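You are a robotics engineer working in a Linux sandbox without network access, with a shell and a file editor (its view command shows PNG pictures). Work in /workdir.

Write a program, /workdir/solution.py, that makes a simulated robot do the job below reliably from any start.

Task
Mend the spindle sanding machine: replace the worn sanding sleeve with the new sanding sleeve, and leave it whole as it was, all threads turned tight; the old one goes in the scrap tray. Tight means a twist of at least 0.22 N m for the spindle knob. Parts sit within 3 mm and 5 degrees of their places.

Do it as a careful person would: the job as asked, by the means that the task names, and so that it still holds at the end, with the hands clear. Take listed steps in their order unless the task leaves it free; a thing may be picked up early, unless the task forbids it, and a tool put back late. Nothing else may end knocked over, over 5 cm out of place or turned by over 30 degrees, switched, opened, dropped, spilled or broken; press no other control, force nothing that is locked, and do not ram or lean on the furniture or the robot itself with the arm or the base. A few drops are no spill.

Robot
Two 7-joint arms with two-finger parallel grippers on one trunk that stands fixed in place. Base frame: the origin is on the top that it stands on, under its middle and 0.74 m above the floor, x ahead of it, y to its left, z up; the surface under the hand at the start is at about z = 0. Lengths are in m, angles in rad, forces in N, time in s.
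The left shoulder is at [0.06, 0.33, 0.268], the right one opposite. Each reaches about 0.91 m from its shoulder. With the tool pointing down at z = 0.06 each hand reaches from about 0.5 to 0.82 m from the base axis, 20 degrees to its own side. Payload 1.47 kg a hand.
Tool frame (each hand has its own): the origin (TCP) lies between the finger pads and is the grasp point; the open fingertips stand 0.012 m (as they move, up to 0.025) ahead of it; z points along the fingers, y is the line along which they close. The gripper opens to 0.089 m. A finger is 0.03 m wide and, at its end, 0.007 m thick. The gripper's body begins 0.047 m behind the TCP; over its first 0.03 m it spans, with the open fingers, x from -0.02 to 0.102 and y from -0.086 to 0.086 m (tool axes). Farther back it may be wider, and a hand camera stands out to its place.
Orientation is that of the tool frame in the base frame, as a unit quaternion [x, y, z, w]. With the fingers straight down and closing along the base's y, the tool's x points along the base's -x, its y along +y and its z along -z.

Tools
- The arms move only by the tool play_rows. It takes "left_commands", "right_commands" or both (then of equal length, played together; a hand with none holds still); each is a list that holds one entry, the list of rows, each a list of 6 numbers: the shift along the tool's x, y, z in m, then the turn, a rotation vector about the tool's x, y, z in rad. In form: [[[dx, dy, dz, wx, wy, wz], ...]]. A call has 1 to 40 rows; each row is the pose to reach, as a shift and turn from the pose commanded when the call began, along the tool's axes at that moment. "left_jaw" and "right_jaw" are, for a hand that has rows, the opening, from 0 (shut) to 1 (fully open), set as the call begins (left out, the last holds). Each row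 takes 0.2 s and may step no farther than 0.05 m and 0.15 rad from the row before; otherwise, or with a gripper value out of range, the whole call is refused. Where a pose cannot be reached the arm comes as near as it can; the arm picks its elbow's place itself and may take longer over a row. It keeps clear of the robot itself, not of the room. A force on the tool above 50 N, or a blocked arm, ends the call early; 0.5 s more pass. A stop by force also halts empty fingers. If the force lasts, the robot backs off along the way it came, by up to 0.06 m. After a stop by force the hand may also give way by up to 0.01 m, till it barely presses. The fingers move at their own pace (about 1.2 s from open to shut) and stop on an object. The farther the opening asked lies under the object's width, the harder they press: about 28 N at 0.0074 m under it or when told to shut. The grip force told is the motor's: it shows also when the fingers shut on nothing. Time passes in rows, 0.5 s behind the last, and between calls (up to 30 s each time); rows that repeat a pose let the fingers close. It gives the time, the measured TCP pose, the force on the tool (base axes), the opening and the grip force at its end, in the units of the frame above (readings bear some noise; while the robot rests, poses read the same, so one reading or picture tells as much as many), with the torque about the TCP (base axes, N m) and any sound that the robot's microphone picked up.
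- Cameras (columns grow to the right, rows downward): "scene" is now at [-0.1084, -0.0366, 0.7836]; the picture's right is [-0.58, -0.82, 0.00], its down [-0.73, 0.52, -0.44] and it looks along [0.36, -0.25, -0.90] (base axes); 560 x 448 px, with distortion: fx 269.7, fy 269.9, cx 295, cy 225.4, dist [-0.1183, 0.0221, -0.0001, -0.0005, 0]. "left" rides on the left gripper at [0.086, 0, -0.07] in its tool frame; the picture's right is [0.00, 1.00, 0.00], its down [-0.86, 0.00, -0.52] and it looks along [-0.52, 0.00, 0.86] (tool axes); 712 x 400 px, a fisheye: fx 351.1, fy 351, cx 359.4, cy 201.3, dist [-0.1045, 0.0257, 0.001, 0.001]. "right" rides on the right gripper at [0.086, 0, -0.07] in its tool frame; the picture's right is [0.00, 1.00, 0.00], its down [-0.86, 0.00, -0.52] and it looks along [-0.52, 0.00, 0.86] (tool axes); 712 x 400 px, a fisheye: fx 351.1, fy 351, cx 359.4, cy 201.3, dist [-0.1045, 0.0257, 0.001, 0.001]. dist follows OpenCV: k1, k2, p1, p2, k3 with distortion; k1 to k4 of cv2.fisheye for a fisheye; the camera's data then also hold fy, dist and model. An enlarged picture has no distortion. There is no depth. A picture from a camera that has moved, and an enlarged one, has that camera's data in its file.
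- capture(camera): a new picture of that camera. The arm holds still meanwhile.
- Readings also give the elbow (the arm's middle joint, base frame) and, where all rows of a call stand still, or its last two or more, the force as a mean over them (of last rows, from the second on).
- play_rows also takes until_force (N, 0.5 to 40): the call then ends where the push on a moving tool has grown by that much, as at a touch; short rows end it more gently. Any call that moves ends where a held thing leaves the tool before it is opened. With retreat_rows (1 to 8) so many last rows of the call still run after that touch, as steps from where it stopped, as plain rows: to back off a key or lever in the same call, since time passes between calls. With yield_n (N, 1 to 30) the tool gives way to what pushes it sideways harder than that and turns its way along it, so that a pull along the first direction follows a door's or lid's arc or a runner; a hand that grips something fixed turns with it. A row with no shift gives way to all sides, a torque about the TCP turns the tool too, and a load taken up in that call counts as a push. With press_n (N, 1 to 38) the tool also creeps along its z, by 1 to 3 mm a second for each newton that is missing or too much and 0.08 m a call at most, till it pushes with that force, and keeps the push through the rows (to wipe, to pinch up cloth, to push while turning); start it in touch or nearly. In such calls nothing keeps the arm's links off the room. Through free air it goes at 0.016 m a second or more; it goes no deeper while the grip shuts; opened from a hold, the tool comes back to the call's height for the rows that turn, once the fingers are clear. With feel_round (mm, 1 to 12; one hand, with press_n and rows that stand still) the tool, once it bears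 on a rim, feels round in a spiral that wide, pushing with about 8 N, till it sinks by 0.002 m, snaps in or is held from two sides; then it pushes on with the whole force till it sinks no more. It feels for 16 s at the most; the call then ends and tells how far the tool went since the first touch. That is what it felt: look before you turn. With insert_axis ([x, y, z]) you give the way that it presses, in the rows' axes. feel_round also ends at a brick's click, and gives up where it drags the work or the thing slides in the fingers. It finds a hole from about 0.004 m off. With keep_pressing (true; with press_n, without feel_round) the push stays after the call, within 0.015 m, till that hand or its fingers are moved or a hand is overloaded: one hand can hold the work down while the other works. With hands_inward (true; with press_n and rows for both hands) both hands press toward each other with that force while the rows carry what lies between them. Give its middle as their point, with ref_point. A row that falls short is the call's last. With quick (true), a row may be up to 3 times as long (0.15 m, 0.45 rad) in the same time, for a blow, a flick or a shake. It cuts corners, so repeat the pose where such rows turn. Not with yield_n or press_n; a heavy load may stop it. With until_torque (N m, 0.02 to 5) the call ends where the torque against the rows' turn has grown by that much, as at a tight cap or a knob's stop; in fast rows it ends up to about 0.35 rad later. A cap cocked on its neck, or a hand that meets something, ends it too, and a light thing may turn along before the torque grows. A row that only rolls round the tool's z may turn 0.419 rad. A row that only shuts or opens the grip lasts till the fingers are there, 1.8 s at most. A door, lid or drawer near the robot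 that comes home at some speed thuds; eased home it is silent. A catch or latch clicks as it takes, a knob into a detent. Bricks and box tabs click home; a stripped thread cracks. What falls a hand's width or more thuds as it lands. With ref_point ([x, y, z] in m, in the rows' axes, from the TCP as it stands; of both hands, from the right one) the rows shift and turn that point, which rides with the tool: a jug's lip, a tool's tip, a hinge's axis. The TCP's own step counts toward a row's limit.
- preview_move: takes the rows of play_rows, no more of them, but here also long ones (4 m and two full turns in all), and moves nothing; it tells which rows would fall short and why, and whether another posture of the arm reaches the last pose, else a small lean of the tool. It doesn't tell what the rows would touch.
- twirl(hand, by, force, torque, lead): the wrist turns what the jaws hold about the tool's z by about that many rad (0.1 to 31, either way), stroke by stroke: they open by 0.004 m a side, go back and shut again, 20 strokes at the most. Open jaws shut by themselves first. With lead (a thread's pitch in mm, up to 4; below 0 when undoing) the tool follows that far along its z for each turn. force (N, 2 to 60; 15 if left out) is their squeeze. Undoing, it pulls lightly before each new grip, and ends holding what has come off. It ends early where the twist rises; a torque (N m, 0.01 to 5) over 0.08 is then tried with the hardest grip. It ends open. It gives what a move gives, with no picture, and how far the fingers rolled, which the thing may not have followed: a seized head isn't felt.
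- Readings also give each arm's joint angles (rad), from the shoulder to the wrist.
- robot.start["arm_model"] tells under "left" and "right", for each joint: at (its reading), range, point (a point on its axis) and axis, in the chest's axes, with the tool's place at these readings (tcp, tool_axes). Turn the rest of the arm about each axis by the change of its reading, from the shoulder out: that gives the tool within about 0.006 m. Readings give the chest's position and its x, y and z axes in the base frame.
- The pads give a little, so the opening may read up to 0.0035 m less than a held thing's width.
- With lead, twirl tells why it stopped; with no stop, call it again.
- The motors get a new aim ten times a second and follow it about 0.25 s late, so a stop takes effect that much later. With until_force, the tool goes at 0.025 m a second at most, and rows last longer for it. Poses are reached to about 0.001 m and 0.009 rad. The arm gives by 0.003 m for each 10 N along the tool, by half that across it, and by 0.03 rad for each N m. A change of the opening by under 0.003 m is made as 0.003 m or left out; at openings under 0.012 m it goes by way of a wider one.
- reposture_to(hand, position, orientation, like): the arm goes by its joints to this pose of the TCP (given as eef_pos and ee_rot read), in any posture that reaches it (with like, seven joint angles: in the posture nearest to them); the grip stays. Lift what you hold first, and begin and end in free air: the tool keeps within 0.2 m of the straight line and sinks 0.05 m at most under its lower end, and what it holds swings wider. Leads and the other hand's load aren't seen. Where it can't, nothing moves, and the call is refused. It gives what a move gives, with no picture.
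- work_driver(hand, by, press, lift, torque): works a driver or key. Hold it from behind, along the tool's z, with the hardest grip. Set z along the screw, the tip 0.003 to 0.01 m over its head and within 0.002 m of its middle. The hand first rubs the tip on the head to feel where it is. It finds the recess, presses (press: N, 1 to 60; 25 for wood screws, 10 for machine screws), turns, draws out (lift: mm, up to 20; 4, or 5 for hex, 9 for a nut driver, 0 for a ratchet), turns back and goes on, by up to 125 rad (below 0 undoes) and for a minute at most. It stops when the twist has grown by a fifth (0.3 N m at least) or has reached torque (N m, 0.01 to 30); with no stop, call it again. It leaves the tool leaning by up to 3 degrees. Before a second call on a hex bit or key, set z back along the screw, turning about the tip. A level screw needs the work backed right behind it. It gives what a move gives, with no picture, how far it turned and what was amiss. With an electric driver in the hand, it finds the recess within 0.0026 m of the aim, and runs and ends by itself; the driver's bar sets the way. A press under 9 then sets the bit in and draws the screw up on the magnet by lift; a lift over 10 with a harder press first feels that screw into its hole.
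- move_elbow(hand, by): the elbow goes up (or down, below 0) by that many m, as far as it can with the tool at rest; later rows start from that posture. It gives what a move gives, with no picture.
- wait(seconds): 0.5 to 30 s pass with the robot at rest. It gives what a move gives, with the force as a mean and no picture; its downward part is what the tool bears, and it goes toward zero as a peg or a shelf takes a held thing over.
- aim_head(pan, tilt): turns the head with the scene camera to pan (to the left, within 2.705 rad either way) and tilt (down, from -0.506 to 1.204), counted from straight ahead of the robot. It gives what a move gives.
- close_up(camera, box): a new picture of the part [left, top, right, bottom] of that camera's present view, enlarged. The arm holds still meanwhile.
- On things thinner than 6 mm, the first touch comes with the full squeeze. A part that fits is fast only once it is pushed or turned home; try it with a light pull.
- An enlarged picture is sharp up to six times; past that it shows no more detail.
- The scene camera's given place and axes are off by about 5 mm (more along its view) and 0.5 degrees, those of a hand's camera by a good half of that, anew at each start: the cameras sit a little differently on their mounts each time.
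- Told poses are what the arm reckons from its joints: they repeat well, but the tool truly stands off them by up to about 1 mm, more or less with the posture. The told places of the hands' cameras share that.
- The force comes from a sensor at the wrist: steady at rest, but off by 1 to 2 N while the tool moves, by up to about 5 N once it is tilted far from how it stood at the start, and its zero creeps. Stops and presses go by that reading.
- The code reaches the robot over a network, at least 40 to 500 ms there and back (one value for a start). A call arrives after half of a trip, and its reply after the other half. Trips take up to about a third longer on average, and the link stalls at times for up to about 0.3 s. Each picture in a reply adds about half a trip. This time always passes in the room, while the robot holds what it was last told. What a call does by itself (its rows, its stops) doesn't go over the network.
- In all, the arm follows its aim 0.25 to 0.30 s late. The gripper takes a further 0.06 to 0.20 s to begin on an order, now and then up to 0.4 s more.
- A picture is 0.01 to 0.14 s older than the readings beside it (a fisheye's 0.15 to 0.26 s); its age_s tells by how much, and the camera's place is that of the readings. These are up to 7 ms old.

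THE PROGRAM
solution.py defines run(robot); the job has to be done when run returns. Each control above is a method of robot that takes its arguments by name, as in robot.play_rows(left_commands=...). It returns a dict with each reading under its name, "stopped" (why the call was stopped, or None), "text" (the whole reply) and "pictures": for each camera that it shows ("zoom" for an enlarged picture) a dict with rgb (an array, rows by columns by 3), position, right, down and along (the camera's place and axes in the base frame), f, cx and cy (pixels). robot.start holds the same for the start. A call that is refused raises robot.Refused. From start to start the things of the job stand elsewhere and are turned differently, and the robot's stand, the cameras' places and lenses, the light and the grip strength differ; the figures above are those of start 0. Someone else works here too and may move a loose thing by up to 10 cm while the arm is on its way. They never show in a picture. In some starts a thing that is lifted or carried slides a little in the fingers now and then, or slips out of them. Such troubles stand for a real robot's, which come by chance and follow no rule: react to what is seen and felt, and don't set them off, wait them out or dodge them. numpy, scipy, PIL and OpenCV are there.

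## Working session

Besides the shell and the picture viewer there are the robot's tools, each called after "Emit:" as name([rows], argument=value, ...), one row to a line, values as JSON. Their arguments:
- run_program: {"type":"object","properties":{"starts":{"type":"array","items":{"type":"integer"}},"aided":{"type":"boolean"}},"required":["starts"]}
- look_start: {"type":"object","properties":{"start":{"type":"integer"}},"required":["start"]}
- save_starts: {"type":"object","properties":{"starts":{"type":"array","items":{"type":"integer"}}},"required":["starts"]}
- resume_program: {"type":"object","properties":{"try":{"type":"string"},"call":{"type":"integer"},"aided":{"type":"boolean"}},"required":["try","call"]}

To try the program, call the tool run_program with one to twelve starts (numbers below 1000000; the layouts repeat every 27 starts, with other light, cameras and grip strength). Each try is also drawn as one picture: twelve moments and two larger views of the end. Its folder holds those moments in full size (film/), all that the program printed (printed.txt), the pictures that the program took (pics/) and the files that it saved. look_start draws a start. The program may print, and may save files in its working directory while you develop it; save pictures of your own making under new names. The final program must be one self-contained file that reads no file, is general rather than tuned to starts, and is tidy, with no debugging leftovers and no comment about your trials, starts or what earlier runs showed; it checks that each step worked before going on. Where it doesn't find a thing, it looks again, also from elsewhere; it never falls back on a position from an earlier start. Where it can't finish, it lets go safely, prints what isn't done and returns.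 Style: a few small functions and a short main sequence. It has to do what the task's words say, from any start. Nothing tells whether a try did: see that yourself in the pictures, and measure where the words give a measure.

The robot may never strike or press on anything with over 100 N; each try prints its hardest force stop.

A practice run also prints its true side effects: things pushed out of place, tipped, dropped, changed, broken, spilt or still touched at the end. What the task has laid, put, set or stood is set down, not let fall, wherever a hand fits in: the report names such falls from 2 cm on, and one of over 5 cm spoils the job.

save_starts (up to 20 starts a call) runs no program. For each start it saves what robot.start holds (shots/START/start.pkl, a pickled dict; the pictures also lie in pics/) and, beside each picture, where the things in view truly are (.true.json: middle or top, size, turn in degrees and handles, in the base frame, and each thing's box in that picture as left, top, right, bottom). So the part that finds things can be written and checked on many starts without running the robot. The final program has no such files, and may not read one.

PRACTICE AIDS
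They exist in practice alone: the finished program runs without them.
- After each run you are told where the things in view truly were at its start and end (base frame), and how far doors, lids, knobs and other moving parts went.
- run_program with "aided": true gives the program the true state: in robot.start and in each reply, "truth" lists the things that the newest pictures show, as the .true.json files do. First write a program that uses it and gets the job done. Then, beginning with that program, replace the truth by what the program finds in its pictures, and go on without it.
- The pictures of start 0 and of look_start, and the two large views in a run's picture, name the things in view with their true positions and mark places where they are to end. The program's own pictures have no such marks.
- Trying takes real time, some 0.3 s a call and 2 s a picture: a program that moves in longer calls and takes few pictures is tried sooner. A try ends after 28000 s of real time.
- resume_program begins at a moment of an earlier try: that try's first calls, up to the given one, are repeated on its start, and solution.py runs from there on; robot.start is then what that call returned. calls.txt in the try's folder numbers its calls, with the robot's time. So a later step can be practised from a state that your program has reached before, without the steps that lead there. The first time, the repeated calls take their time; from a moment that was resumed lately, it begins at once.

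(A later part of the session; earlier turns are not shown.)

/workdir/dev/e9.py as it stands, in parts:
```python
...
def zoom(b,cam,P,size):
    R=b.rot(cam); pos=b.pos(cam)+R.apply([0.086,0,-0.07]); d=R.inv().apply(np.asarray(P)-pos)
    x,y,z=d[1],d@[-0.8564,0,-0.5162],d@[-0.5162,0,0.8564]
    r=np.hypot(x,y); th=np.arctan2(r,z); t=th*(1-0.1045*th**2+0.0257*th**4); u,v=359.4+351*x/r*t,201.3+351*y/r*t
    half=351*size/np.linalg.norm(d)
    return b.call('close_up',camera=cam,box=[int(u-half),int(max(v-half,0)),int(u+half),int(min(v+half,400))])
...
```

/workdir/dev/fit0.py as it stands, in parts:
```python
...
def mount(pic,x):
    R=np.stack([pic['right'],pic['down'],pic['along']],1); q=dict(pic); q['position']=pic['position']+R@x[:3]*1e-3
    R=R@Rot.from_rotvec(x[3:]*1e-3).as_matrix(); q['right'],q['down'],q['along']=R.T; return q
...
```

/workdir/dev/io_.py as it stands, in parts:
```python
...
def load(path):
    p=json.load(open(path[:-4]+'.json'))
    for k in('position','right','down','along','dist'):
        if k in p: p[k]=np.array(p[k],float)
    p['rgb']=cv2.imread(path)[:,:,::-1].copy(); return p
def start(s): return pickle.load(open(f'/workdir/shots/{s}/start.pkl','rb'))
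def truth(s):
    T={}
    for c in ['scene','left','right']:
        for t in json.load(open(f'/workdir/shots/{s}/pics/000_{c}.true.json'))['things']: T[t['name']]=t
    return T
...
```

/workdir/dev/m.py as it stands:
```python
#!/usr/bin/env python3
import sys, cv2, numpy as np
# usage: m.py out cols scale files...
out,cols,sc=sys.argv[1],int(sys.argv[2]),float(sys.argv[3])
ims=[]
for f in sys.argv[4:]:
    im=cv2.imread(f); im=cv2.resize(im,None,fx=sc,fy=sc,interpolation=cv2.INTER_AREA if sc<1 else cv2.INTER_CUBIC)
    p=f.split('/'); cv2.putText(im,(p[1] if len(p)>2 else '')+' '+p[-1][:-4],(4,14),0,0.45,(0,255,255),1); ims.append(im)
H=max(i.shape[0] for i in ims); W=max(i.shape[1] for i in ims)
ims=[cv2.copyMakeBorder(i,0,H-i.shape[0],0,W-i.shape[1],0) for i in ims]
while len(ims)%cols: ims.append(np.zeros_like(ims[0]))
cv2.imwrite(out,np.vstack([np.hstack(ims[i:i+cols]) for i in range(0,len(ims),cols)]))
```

View /workdir/dev/v.png

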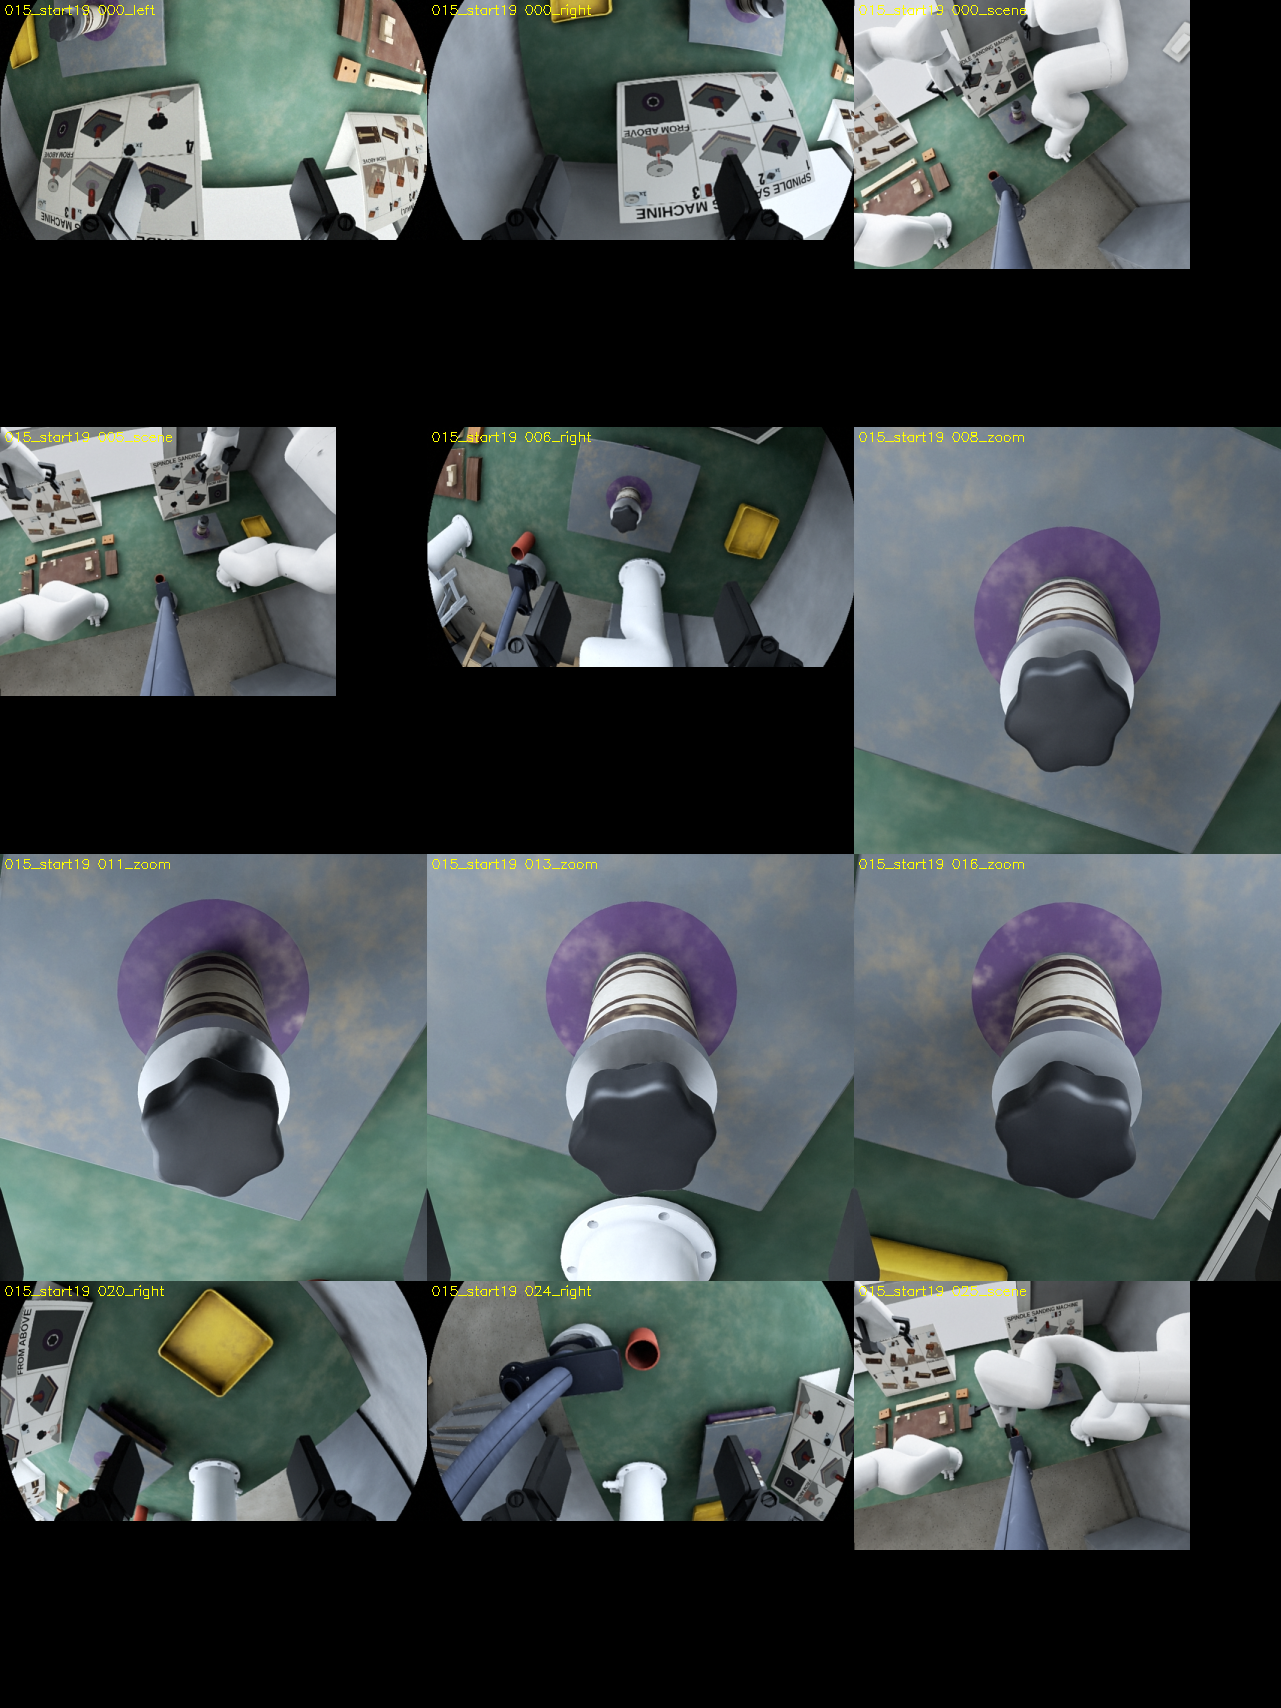

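```bash
cd /workdir; ls runs/009_start1/pics/*.png runs/010_start1/pics/*.png runs/011_start1/pics/*.png runs/012_start1/pics/*.png runs/008_start1/pics/*.png | tr '\n' ' '; cat dev/e5.py dev/e6.py | cut -c1-220
```

```text
runs/008_start1/pics/085_right.png runs/008_start1/pics/109_right.png runs/009_start1/pics/111_right.png runs/009_start1/pics/118_left.png runs/009_start1/pics/119_zoom.png runs/009_start1/pics/120_scene.png runs/009_start1/pics/121_zoom.png runs/009_start1/pics/129_right.png runs/009_start1/pics/132_right.png runs/009_start1/pics/133_zoom.png runs/009_start1/pics/137_right.png runs/009_start1/pics/139_right.png runs/009_start1/pics/147_right.png runs/009_start1/pics/150_right.png runs/009_start1/pics/151_zoom.png runs/009_start1/pics/155_right.png runs/009_start1/pics/159_right.png runs/010_start1/pics/161_right.png runs/010_start1/pics/166_right.png runs/010_start1/pics/169_right.png runs/010_start1/pics/175_right.png runs/010_start1/pics/176_scene.png runs/010_start1/pics/180_right.png runs/010_start1/pics/181_zoom.png runs/010_start1/pics/184_right.png runs/010_start1/pics/188_right.png runs/010_start1/pics/191_right.png runs/010_start1/pics/193_right.png runs/010_start1/pics/197_right.png runs/011_start1/pics/198_right.png runs/011_start1/pics/203_right.png runs/011_start1/pics/204_zoom.png runs/011_start1/pics/207_right.png runs/011_start1/pics/208_zoom.png runs/011_start1/pics/213_right.png runs/011_start1/pics/215_zoom.png runs/011_start1/pics/222_right.png runs/011_start1/pics/223_zoom.png runs/011_start1/pics/229_right.png runs/011_start1/pics/230_zoom.png runs/011_start1/pics/233_right.png def run(robot):
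    b=Bot(robot); h='right'
    b.call('wait',seconds=0.5)
    S=np.array([0.2385,-0.196,0]); T=np.array([0.225,-0.525,0]); N=np.array([0.198,0.099,0])
    b.go(h,S+[0,0,0.2],step=0.004,tag='pull')
    b.go(h,S+[0,0,0.27],step=0.005,tag='pull'); b.call('capture',camera='right')
    b.go(h,[0.29,-0.37,0.27],down(-0.1))
    b.go(h,T+[0,0,0.27],down(-0.8));  b.call('capture',camera='right')
    b.go(h,T+[0,0,0.095],down(-0.8))
    b.go(h,T+[0,0,0.07],step=0.002,until_force=3,tag='touch')
    b.jaw(h,0.75,3); b.go(h,T+[0,0,0.16]); b.call('capture',camera='right'); b.call('capture',camera='scene'); tr(b)
    b.go(h,T+[0,0,0.24]); b.go(h,[0.29,-0.37,0.24],down(-0.1)); b.go(h,S+[0,0,0.22],down(0.6)); look_at(b,'right',S+[0,0,0.15],120)
    b.go(h,N+[0,0,0.22],down(1.2)); b.go(h,N+[0,0,0.13],down(1.2)); b.call('capture',camera='right')
    b.go(h,N+[0,0,0.075],down(1.2),step=0.015,hold=1); b.jaw(h,0); b.call('capture',camera='right')
    b.go(h,N+[0,0,0.27]); b.go(h,S+[0,0,0.27],down(0.6),hold=1); b.call('capture',camera='right'); tr(b)
    b.go(h,S+[0,0,0.225],down(0.6),step=0.01,hold=1); b.call('capture',camera='right'); tr(b)
    b.go(h,S+[0,0,0.20],down(0.6),step=0.002,until_force=4,tag='enter'); tr(b)
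    b.go(h,S+[0,0,0.135],down(0.6),step=0.003,until_force=10,tag='home'); tr(b)
    b.call('capture',camera='right')
def run(robot):
    b=Bot(robot); h='right'
    b.call('wait',seconds=0.5)
    S=np.array([0.2385,-0.196,0]); W=np.array([0.32,0.099,0]); K=np.array([0.3,-0.001,0])
    b.jaw(h,0.75,3); b.go(h,S+[0,0,0.22],step=0.02); look_at(b,'right',S+[0,0,0.15],120)
    b.go(h,W+[0,0,0.22],down(1.0)); b.go(h,W+[0,0,0.07],down(1.0)); look_at(b,'right',W,120)
    b.go(h,W+[0,0,0.025],down(1.0),step=0.012,hold=1); b.jaw(h,0)
    b.go(h,W+[0,0,0.21]); b.go(h,S+[0,0,0.21],down(0.6),hold=1); look_at(b,'right',S+[0,0,0.18],120); tr(b)
    b.go(h,S+[0,0,0.20],down(0.6),step=0.01,hold=1)
    b.go(h,S+[0,0,0.16],down(0.6),step=0.002,until_force=5,tag='enter'); tr(b)
    b.jaw(h,0.75,3); b.go(h,S+[0,0,0.22],step=0.02); tr(b)
    b.go(h,K+[0,0,0.22],down(1.0)); b.go(h,K+[0,0,0.08],down(1.0)); look_at(b,'right',K,120)
    b.go(h,K+[0,0,0.030],down(1.0),step=0.012,hold=1); b.jaw(h,0)
    b.go(h,K+[0,0,0.22]); b.go(h,S+[0,0,0.22],down(2.1),hold=1); look_at(b,'right',S+[0,0,0.2],120); tr(b)
    b.go(h,S+[0,0,0.205],down(2.1),step=0.01,hold=1)
    b.go(h,S+[0,0,0.18],down(2.1),step=0.001,until_force=4,tag='enter'); tr(b)
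    b.call('capture',camera='right')
    n=21
    rows=[[0,0,0,0,0,np.pi*i/n*0.999] for i in range(1,n+1)]
    r=b.call('play_rows',right_commands=[rows],press_n=4,until_torque=0.15); b.say(h,r,'turn'); tr(b)
    z0=b.pos(h)[2]
    r=b.go(h,b.pos(h)+[0,0,0.004],step=0.001,hold=2,tag='pull'); tr(b)ls: cannot access 'runs/012_start1/pics/*.png': No such file or directory
```

```bash
cd /workdir; R=runs; python3 dev/m.py dev/v.png 3 0.62 $R/009_start1/pics/{111_right,129_right,133_zoom,139_right,147_right,151_zoom}.png $R/010_start1/pics/{181_zoom,184_right,191_right,193_right,197_right}.png $R/011_start1/pics/{204_zoom,208_zoom,213_right,215_zoom,223_zoom,229_right,230_zoom}.png; python3 -c "
import cv2; print(cv2.imread('dev/v.png').shape)"
```

```text
(2646, 1323, 3)
```

View /workdir/dev/v.png

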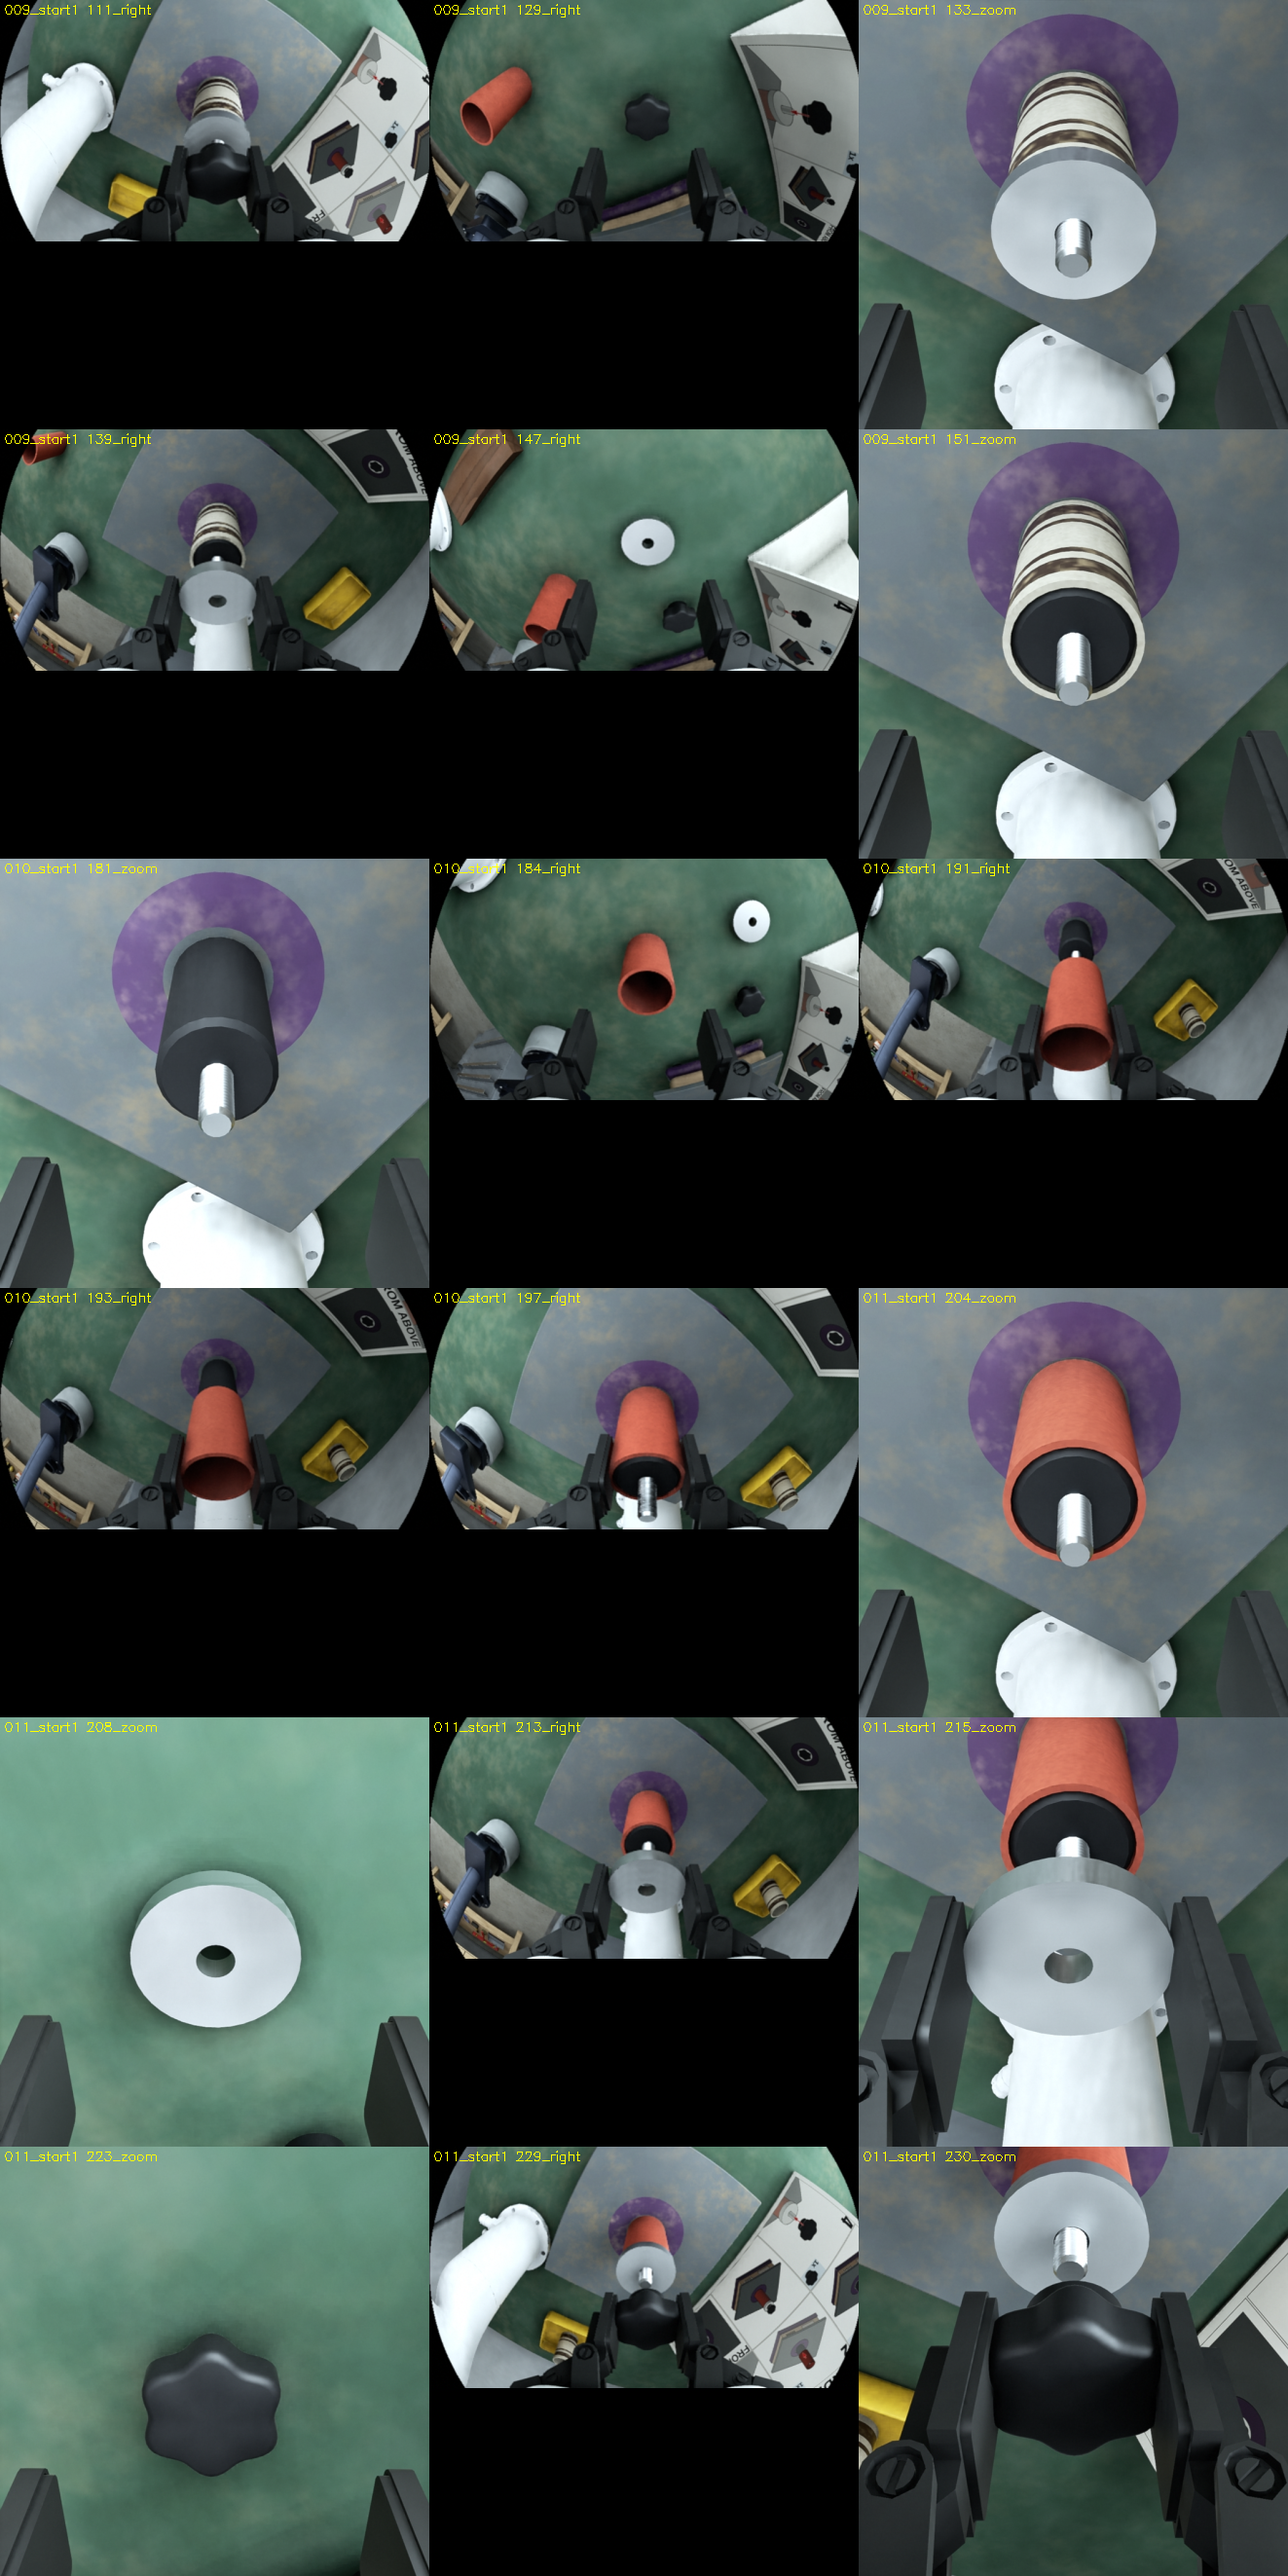

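```bash
cd /workdir; cat > /tmp/a.py <<'E'
import sys; sys.path.insert(0,'dev')
from io_ import *
from scipy.spatial.transform import Rotation as Rot
sizes=set()
for s in range(27):
    d=start(s); T=truth(s)
    f=lambda v:' '.join(f'{x:6.2f}' for x in v)
    yaw=lambda q:np.arctan2(*Rot.from_quat(q).apply([1,0,0])[1::-1])
    L=T.get('sander leaflet',{})
    print(s,'L',f(d['left_eef_pos']),f'{yaw(d["left_ee_rot"]):5.1f}','R',f(d['right_eef_pos']),f'{yaw(d["right_ee_rot"]):5.1f}','| S',f(T['spindle knob']['centre'][:2]),'N',f(T['new sanding sleeve']['centre'][:2]),'leaf',f(L.get('centre',[0,0])[:2]),L.get('yaw'))
    for n in T:
        if any(k in n for k in('sleeve','washer','knob','machine')): sizes.add((n,tuple(T[n]['size']),tuple(T[n].get('foot_top_z',()))))
for x in sorted(sizes): print(x)
E
python3 /tmp/a.py; grep -h "q \[" runs/015_start11/printed.txt | tail -3; grep -h preview runs/015_start{11,18,3,12}/printed.txt | cut -c1-150
```

```text
0 L   0.39  -0.06   0.31  -3.1 R   0.15  -0.61   0.36   3.1 | S   0.24  -0.20 N   0.20   0.05 leaf   0.48  -0.22 -91.0
1 L   0.32  -0.06   0.39   3.1 R   0.55  -0.33   0.36   3.1 | S   0.24  -0.20 N   0.20   0.10 leaf   0.50  -0.18 -89.0
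2 L   0.46  -0.02   0.34   3.1 R   0.36  -0.46   0.34   3.1 | S   0.29  -0.20 N   0.17  -0.01 leaf   0.55  -0.12 -82.0
3 L   0.39  -0.05   0.31   3.1 R   0.36  -0.45   0.36   3.1 | S   0.29  -0.34 N   0.04  -0.11 leaf   0.61  -0.47 -83.0
4 L   0.32  -0.04   0.38   3.1 R   0.34  -0.50   0.43   3.1 | S   0.29  -0.20 N   0.10  -0.06 leaf   0.52  -0.16 -92.0
5 L   0.39  -0.04   0.33  -3.1 R   0.43  -0.33   0.36   3.1 | S   0.24  -0.20 N   0.18   0.02 leaf   0.50  -0.25 -83.0
6 L   0.39  -0.05   0.31   3.1 R   0.43  -0.33   0.36   3.1 | S   0.24  -0.20 N   0.22  -0.00 leaf   0.56  -0.13 -95.0
7 L   0.31  -0.06   0.42   3.1 R   0.33  -0.33   0.36   3.1 | S   0.24  -0.20 N   0.23   0.17 leaf   0.52  -0.10 -93.0
8 L   0.31  -0.06   0.44   3.1 R   0.33  -0.33   0.36   3.1 | S   0.24  -0.20 N   0.12   0.00 leaf   0.51  -0.14 -99.0
9 L   0.39  -0.02   0.39  -3.1 R   0.55  -0.33   0.36   3.1 | S   0.24  -0.20 N   0.04  -0.11 leaf   0.55  -0.13 -98.0
10 L   0.39  -0.01   0.38   3.1 R   0.55  -0.33   0.36   3.1 | S   0.24  -0.20 N   0.19   0.17 leaf   0.57  -0.14 -93.0
11 L   0.39  -0.01   0.38   3.1 R   0.43  -0.33   0.36   3.1 | S   0.24  -0.20 N   0.14   0.18 leaf   0.50  -0.23 -77.0
12 L   0.38  -0.07   0.33   3.1 R   0.38  -0.48   0.33   3.1 | S   0.29  -0.20 N   0.14  -0.16 leaf   0.57  -0.23 -89.0
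13 L   0.39  -0.00   0.38   3.1 R   0.33  -0.33   0.36   3.1 | S   0.24  -0.20 N   0.21   0.03 leaf   0.55  -0.12 -82.0
14 L   0.39  -0.05   0.31   3.1 R   0.29  -0.45   0.40   3.1 | S   0.29  -0.29 N   0.37  -0.07 leaf   0.57  -0.20 -95.0
15 L   0.32  -0.05   0.41   3.1 R   0.33  -0.33   0.36   3.1 | S   0.24  -0.20 N   0.20  -0.00 leaf   0.51  -0.17 -101.0
16 L   0.32  -0.05   0.37  -3.1 R   0.35  -0.45   0.40   3.1 | S   0.29  -0.24 N   0.12  -0.12 leaf   0.54  -0.30 -84.0
17 L   0.39  -0.04   0.31   3.1 R   0.43  -0.33   0.36   3.1 | S   0.24  -0.20 N   0.23   0.18 leaf   0.53  -0.08 -92.0
18 L   0.32  -0.06   0.42   3.1 R   0.36  -0.50   0.33  -3.1 | S   0.17  -0.11 N   0.06   0.10 leaf   0.39   0.07 -31.0
19 L   0.39  -0.05   0.31   3.1 R   0.41  -0.45   0.38   3.1 | S   0.29  -0.24 N   0.10   0.01 leaf   0.57  -0.28 -83.0
20 L   0.39  -0.02   0.42   3.1 R   0.33  -0.33   0.36   3.1 | S   0.24  -0.20 N   0.40  -0.05 leaf   0.56  -0.20 -87.0
21 L   0.39  -0.00   0.39   3.1 R   0.33  -0.33   0.36  -3.1 | S   0.24  -0.20 N   0.22   0.03 leaf   0.49  -0.16 -94.0
22 L   0.32  -0.04   0.40   3.1 R   0.55  -0.33   0.36   3.1 | S   0.24  -0.20 N   0.26   0.17 leaf   0.55  -0.22 -92.0
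23 L   0.31  -0.06   0.41   3.1 R   0.43  -0.33   0.36   3.1 | S   0.24  -0.20 N   0.20   0.02 leaf   0.52  -0.13 -104.0
24 L   0.32  -0.06   0.41  -3.1 R   0.33  -0.33   0.36   3.1 | S   0.24  -0.20 N   0.23   0.01 leaf   0.51  -0.22 -101.0
25 L   0.31  -0.06   0.40   3.1 R   0.42  -0.51   0.37   3.1 | S   0.29  -0.20 N   0.45  -0.02 leaf   0.61  -0.22 -92.0
26 L   0.32  -0.06   0.42   3.1 R   0.33  -0.33   0.36   3.1 | S   0.24  -0.20 N   0.22   0.14 leaf   0.53  -0.09 -86.0
('drum washer', (0.048, 0.048, 0.009), (0.144, 0.153))
('new sanding sleeve', (0.044, 0.044, 0.075), (0.0, 0.075))
('sleeve tray', (0.124, 0.124), ())
('spindle knob', (0.037, 0.042, 0.026), (0.153, 0.179))
('spindle sanding machine', (0.23, 0.203, 0.169), (0.0, 0.169))
('worn sanding sleeve', (0.044, 0.044, 0.075), (0.068, 0.143))
      q [0.372, -0.937, 0.195, 2.655, 0.157, 1.422, -0.18] [-0.1348, -0.3951, 0.483]
      q [0.695, 0.166, 0.771, 1.801, -0.124, 1.22, 0.091] [0.102, -0.2469, 0.551]
      q [0.745, 0.328, 0.714, 2.011, -0.272, 0.899, 0.195] [0.133, -0.215, 0.5331]
preview -1.57 every row is in reach
preview -0.8 every row is in reach
preview 0 every row is in reach
preview 0.8 right hand would fall short: row 2, 3 (row 2: the arm would meet the other arm; short by 0.102 m and 0.0 rad; another posture of the arm r
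preview 1.57 right hand would fall short: row 2, 3 (row 2: the arm would meet the other arm; short by 0.066 m and 0.0 rad; another posture of the arm 
preview -1.57 every row is in reach
preview -0.8 every row is in reach
preview 0 every row is in reach
preview 0.8 every row is in reach
preview 1.57 every row is in reach
preview -1.57 every row is in reach
preview -0.8 every row is in reach
preview 0 every row is in reach
preview 0.8 every row is in reach
preview 1.57 every row is in reach
preview -1.57 every row is in reach
preview -0.8 every row is in reach
preview 0 every row is in reach
preview 0.8 every row is in reach
preview 1.57 every row is in reach
```

```bash
mkdir -p /workdir/src; cd /workdir; cat > src/a_head.py <<'E'
"""Replace the worn sleeve of a spindle sander, with the right hand and its camera."""
from collections import namedtuple

import cv2
import numpy as np
from scipy.optimize import least_squares
from scipy.spatial.transform import Rotation as Rot

SHOULDER = np.array([0.06, -0.33])
TABLE_Z, TRAY_Z, STUD_Z = 0.068, 0.004, 0.169
UP = np.array([0.0, 0.0, 1.0])
LEVEL = Rot.identity()

Pose = namedtuple("Pose", "at turn")


class Trouble(Exception):
    """A step did not work."""


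E
cat > src/b_parts.py <<'E'
# ---------------------------------------------------------------- the parts
# An edge is a row of samples: point, tangent, the normals of the two faces that meet there,
# and whether it is sharp (seen whenever a face is) or round (seen only as a silhouette).

def rim(radius, z, end, sharp=True, lobes=0.0, hole=False, count=60):
    """The edge round one end (+1 top, -1 bottom) of a round or six-lobed body, or of its hole."""
    angle = np.arange(count) * 2 * np.pi / count
    points = np.c_[np.cos(angle), np.sin(angle), 0 * angle] * (radius + lobes * np.cos(6 * angle))[:, None] + z * UP
    tangents = np.roll(points, -1, 0) - np.roll(points, 1, 0)
    tangents /= np.linalg.norm(tangents, axis=1, keepdims=True)
    face = np.tile(end * UP, (count, 1))
    return np.stack([points, tangents, face, face if hole else np.cross(tangents, UP), face * 0 + sharp], 1)


def flank(radius, heights, count=30):
    """The lines along a cylinder, two of which bound it in any view."""
    out = rim(1.0, 0.0, 1, count=count)
    out, lean = out[:, 0], out[:, 1] * np.tan(np.pi / count)
    return np.vstack([np.stack([out * radius + z * UP, out * 0 + UP, out - lean, out + lean, out * 0], 1)
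                      for z in heights])


def skin(*rings):
    """Points where a part's colour is looked for, from (radius, z) pairs."""
    return np.vstack([rim(radius, z, 1, count=6)[:, 0] for radius, z in rings])


Part = namedtuple("Part", "name colour edges skin blocks width height seat grip")
TUBE = np.vstack([rim(r, end * 0.0375, end, hole=r < 0.02, count=40) for r in (0.022, 0.0195) for end in (1, -1)]
                 + [flank(0.022, np.linspace(-0.033, 0.033, 10))])
TUBE_SKIN = skin((0.016, -0.028), (0.016, -0.014), (0.016, 0.0))
DISC = Part("machine", "purple", rim(0.044, 0, 1, count=90), skin((0.032, 0), (0.039, 0)),
            [(0.025, z) for z in np.arange(0.02, 0.12, 0.015)], 0.088, 0.0, TABLE_Z, None)
NEW = Part("new sleeve", "red", TUBE, TUBE_SKIN, [], 0.044, 0.075, 0.1055, 0.0375)
WORN = NEW._replace(name="worn sleeve", colour="tan")
WASHER = Part("washer", "steel",
              np.vstack([edge for end in (1, -1) for edge in (rim(0.024, end * 0.0045, end),
                                                              rim(0.0055, end * 0.0045, end, hole=True, count=20))]),
              skin((0.011, 0.0045), (0.018, 0.0045)), [], 0.048, 0.009, 0.1485, 0.021)
KNOB = Part("knob", "black",
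            np.vstack([rim(0.0189, 0.0101, 1, False, 0.0016), rim(0.0189, -0.0012, -1, False, 0.0016),
                       rim(0.011, -0.013, -1, False, count=30)]),
            skin((0.008, 0.006), (0.014, 0.004)), [(0.019, 0.0), (0.011, -0.012)], 0.037, 0.026, 0.166, 0.017)


def unblocked(part, points, eye):
    """Which points the eye sees past the part's blocks, (radius, z) discs; all in the part's frame."""
    clear = np.ones(np.broadcast_shapes(points.shape, eye.shape)[:-1], bool)
    for radius, z in part.blocks:
        share = (z - points[..., 2]) / (eye[..., 2] - points[..., 2] + 1e-9)
        crossing = points[..., :2] + share[..., None] * (eye - points)[..., :2]
        clear &= (np.abs(z - points[..., 2]) < 0.005) | (share < 0) | (np.linalg.norm(crossing, axis=-1) > radius)
    return clear


def showing(part, eye):
    """Which edge samples show from an eye (or from many) given in the part's frame."""
    points, _, first, second, sharp = part.edges.transpose(1, 0, 2)
    first, second = (eye @ normal.T > np.sum(points * normal, 1) for normal in (first, second))
    return np.where(sharp[:, 0] > 0, first | second, first ^ second) & unblocked(part, points, eye[..., None, :])


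E
cat > src/c_vision.py <<'E'
# ---------------------------------------------------------------- seeing

class View:
    """A picture of the hand's camera; mount is the camera's error (shift, pitch, roll)."""

    def __init__(self, picture, mount):
        self.picture, self.mount = picture, mount
        self.smooth = cv2.GaussianBlur(picture["rgb"].astype(np.float32), (0, 0), 0.8)
        hue, sat, val = cv2.cvtColor(self.smooth, cv2.COLOR_RGB2HSV).transpose(2, 0, 1)
        self.colours = {
            "green": (hue > 95) & (hue < 180) & (sat > 0.1) & (val > 25),
            "purple": (hue > 245) & (hue < 330) & (sat > 0.13),
            "red": ((hue < 20) | (hue > 350)) & (sat > 0.45),
            "yellow": (hue > 34) & (hue < 62) & (sat > 0.5) & (val > 50),
            "tan": (hue > 10) & (hue < 95) & (sat < 0.6) | (sat < 0.1) & (val > 110),
            "steel": (sat < 0.25) & (val > 70) & ~((hue > 95) & (hue < 165) & (sat > 0.12)),
            "black": (val < 90) & ~((hue > 95) & (hue < 180) & (sat > 0.15) & (val > 40)),
        }

    def camera(self):
        axes = np.column_stack([self.picture[key] for key in ("right", "down", "along")])
        tilt = Rot.from_rotvec([self.mount[3], 0.856 * self.mount[4], 0.516 * self.mount[4]])
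        return self.picture["position"] + axes @ self.mount[:3], axes @ tilt.as_matrix()

    def project(self, points):
        eye, axes = self.camera()
        local = (points - eye) @ axes
        off = np.linalg.norm(local[..., :2], axis=-1) + 1e-12
        bend = np.arctan2(off, local[..., 2])
        if self.picture.get("model") == "fisheye":
            bend = bend * np.polyval([*self.picture["dist"][::-1], 1], bend ** 2)
        else:
            bend = np.tan(bend)
        focal = [self.picture["f"], self.picture.get("fy", self.picture["f"])]
        return local[..., :2] * (bend / off)[..., None] * focal + [self.picture["cx"], self.picture["cy"]]

    def has(self, colour, points):
        return sample(self.colours[colour].astype(np.float32), self.project(points)) > 0.5

    def across(self, points, tangents):
        """Pixels of edge points, the directions across the edge there, and pixels per metre."""
        pixels = self.project(points)
        along = self.project(points + 1e-4 * tangents) - pixels
        normals = along[..., ::-1] * [1, -1] / (np.linalg.norm(along, axis=-1, keepdims=True) + 1e-12)
        return pixels, normals, self.picture["f"] / np.linalg.norm(points - self.camera()[0], axis=-1)


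def sample(image, pixels, border=cv2.BORDER_CONSTANT):
    """The image's values at any array of pixels."""
    flat = pixels.reshape(-1, 2).astype(np.float32)
    block = np.resize(flat, (len(flat) // 1000 + 1, 1000, 2))
    values = cv2.remap(image, block, None, cv2.INTER_LINEAR, borderMode=border)
    return values.reshape(-1, *image.shape[2:])[:len(flat)].reshape(pixels.shape[:-1] + image.shape[2:])


def scores(view, part, places, turn, slack):
    """How well the part, at each of the places, explains the picture's edges and colours (0 to 1)."""
    eyes = turn.inv().apply(view.camera()[0] - places)
    which, edge = np.nonzero(showing(part, eyes))
    pixels, normals, scale = view.across(places[which] + turn.apply(part.edges[edge, 0]), turn.apply(part.edges[edge, 1]))
    reach = np.maximum(slack * scale, 1.0)[:, None]
    step, drift = (np.linalg.norm(sample(view.smooth, pixels + reach * way, cv2.BORDER_REPLICATE)
                                  - sample(view.smooth, pixels - reach * way, cv2.BORDER_REPLICATE), axis=-1)
                   for way in (normals, normals[:, ::-1] * [1, -1]))
    sharpness = np.maximum(step - drift, 0) / (step + 12)
    outline = np.bincount(which, sharpness, len(places)) / np.maximum(np.bincount(which, minlength=len(places)), 1)
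    clear = unblocked(part, part.skin, eyes[:, None])
    coloured = view.has(part.colour, places[:, None] + turn.apply(part.skin))
    return outline * np.sum(clear & coloured, 1) / np.maximum(np.sum(clear, 1), 1)


def snap(view, part, pose, reach):
    """The part's showing edge points, each with the nearest strong edge of the picture across it."""
    edges = part.edges[showing(part, pose.turn.inv().apply(view.camera()[0] - pose.at))]
    pixels, normals, scale = view.across(pose.at + pose.turn.apply(edges[:, 0]), pose.turn.apply(edges[:, 1]))
    steps = np.linspace(-1, 1, 41)
    line = pixels[:, None] + (normals * np.maximum(reach * scale, 2.0)[:, None])[:, None] * steps[:, None]
    ahead, behind = (sample(view.smooth, line + way * normals[:, None], cv2.BORDER_REPLICATE) for way in (0.7, -0.7))
    contrast = np.linalg.norm(ahead - behind, axis=-1)
    best = np.argmax(contrast * np.exp(-0.7 * steps ** 2), 1)
    every = np.arange(len(best))
    weight = contrast[every, best] / (contrast[every, best] + 6)
    return edges[:, 0], line[every, best], normals * (weight / scale)[:, None]


def adjust(scene, spread, reaches=(0.002, 0.001, 0.0006)):
    """The numbers, each within about its spread, with which scene(numbers) best fits the pictures' edges.

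    scene gives a list of (view, part, pose)."""
    spread, free = np.asarray(spread, float), np.flatnonzero(spread)
    basis = np.diag(spread)[:, free]

    def misses(shares, found, noise):
        gaps = [np.sum((view.project(pose.at + pose.turn.apply(points)) - pixels) * normals, 1) / noise
                for (view, _, pose), (points, pixels, normals) in zip(scene(basis @ shares), found)]
        gaps = np.concatenate(gaps)
        return np.r_[0.5 * gaps / np.sqrt(1 + gaps ** 2) , shares * 0.2]

    shares = np.zeros(len(free))
    for reach in reaches:
        found = [snap(*item, reach) for item in scene(basis @ shares)]
        shares = least_squares(misses, shares, args=(found, reach / 3), max_nfev=12).x
    return basis @ shares


def refine(view, part, pose, spread, axes=LEVEL):
    """The pose fitted to the picture; spread is how far it may shift along and turn about the axes."""
    def moved(by):
        return Pose(pose.at + axes.apply(by[:3]), Rot.from_rotvec(axes.apply(by[3:])) * pose.turn)

    return moved(adjust(lambda by: [(view, part, moved(by))], spread))


def grid(centre, half, step):
    ticks = np.arange(-round(half / step), round(half / step) + 1) * step
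    return np.stack(np.meshgrid(ticks, ticks, [0.0], indexing="ij"), -1).reshape(-1, 3) + centre


def best_of(view, part, places, turns, slack):
    """The score and pose of the best of all places with all turns."""
    table = np.array([scores(view, part, places, turn, slack) for turn in turns])
    turn, place = np.unravel_index(np.argmax(table), table.shape)
    return table[turn, place], Pose(places[place], turns[int(turn)])


def spins(part):
    """The turns about its own axis that look different."""
    return [Rot.from_rotvec(angle * UP) for angle in (np.radians(np.arange(0, 60, 10)) if part is KNOB else [0.0])]


def measure(view, part, at, half=0.008):
    """The score and exact pose of an upright part within about half of a place."""
    _, pose = best_of(view, part, grid(at, half, 0.0015), spins(part), 0.001)
    pose = refine(view, part, pose, [0.003, 0.003, 0, 0, 0, 0.2 * (part is KNOB)])
    return scores(view, part, pose.at[None], pose.turn, 0.0005)[0], pose


E
cat > dev/t1.py <<'E'
import sys,time,glob; sys.path.insert(0,'dev')
from io_ import load,save
exec(''.join(open(f).read() for f in sorted(glob.glob('src/[a-c]_*.py'))))
np.set_printoptions(precision=2,suppress=True,linewidth=200)
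def draw(view,items,scale=1):
    im=cv2.resize(view.picture['rgb'],None,fx=scale,fy=scale,interpolation=cv2.INTER_CUBIC)
    for part,pose in items:
        e=part.edges[showing(part,pose.turn.inv().apply(view.camera()[0]-pose.at))]
        for u in view.project(pose.at+pose.turn.apply(e[:,0])): cv2.circle(im,tuple(((u+.5)*scale-.5).round().astype(int).tolist()),1,(0,255,255),-1)
    return im
if __name__=='__main__':
  runs={3:([.29,-.345],-90),18:([.166,-.11],-45),12:([.29,-.195],-90),19:([.29,-.245],-90),20:([.24,-.195],-90),11:([.24,-.195],-90)}
  ims=[]
  for s,(xy,yaw) in runs.items():
    pics=[load(f) for f in sorted(glob.glob(f'runs/015_start{s}/pics/*zoom.png'))[1:4]]
    views=[View(p,np.zeros(5)) for p in pics]; t=time.time()
    out=[]
    for v in views:
        for part in (DISC,KNOB):
            sc,pose=measure(v,part,np.r_[xy,part.seat],0.01); out.append(f'{sc:.2f} {(pose.at[:2]-xy)*1e3} {np.degrees(pose.turn.as_rotvec()[2]):.0f}')
    print(s,' | '.join(out),round(time.time()-t,1))
E
python3 dev/t1.py
```

```text
3 0.46 [ 3.17 -2.43] 0 | 0.42 [ 2.26 -1.04] -1 | 0.64 [3.01 0.07] 0 | 0.59 [1.62 0.58] -1 | 0.65 [0.78 0.2 ] 0 | 0.54 [-0.04 -0.83] 0 0.2
18 0.33 [ 0.47 -1.13] 0 | 0.43 [-3.61  0.41] 45 | 0.41 [1.46 1.86] 0 | 0.32 [ 0.67 -1.1 ] 45 | 0.41 [-2.02  2.72] 0 | 0.43 [2.18 0.85] 45 0.2
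12 0.40 [0.58 0.05] 0 | 0.58 [-1.04  1.03] 1 | 0.68 [0.29 0.61] 0 | 0.61 [-1.05 -0.46] -0 | 0.63 [0.   1.33] 0 | 0.54 [0.99 0.08] 3 0.2
19 0.65 [ 1.22 -0.66] 0 | 0.55 [-0.01  0.35] 0 | 0.67 [1.16 1.23] 0 | 0.51 [0.33 0.17] -1 | 0.66 [-0.91  1.69] 0 | 0.60 [-0.46  0.53] -0 0.2
20 0.66 [4.11 1.73] 0 | 0.67 [3.01 1.68] -0 | 0.67 [0.29 3.15] 0 | 0.73 [-0.38  2.41] 1 | 0.69 [-1.65 -0.45] 0 | 0.76 [-0.9  -0.95] 0 0.3
11 0.45 [-3.88 -1.51] 0 | 0.45 [-5.73 -0.14] -0 | 0.51 [ 2.3  -2.28] 0 | 0.47 [-0.82 -4.54] -0 | 0.46 [3.19 3.57] 0 | 0.38 [5.03 2.2 ] -0 0.3
```

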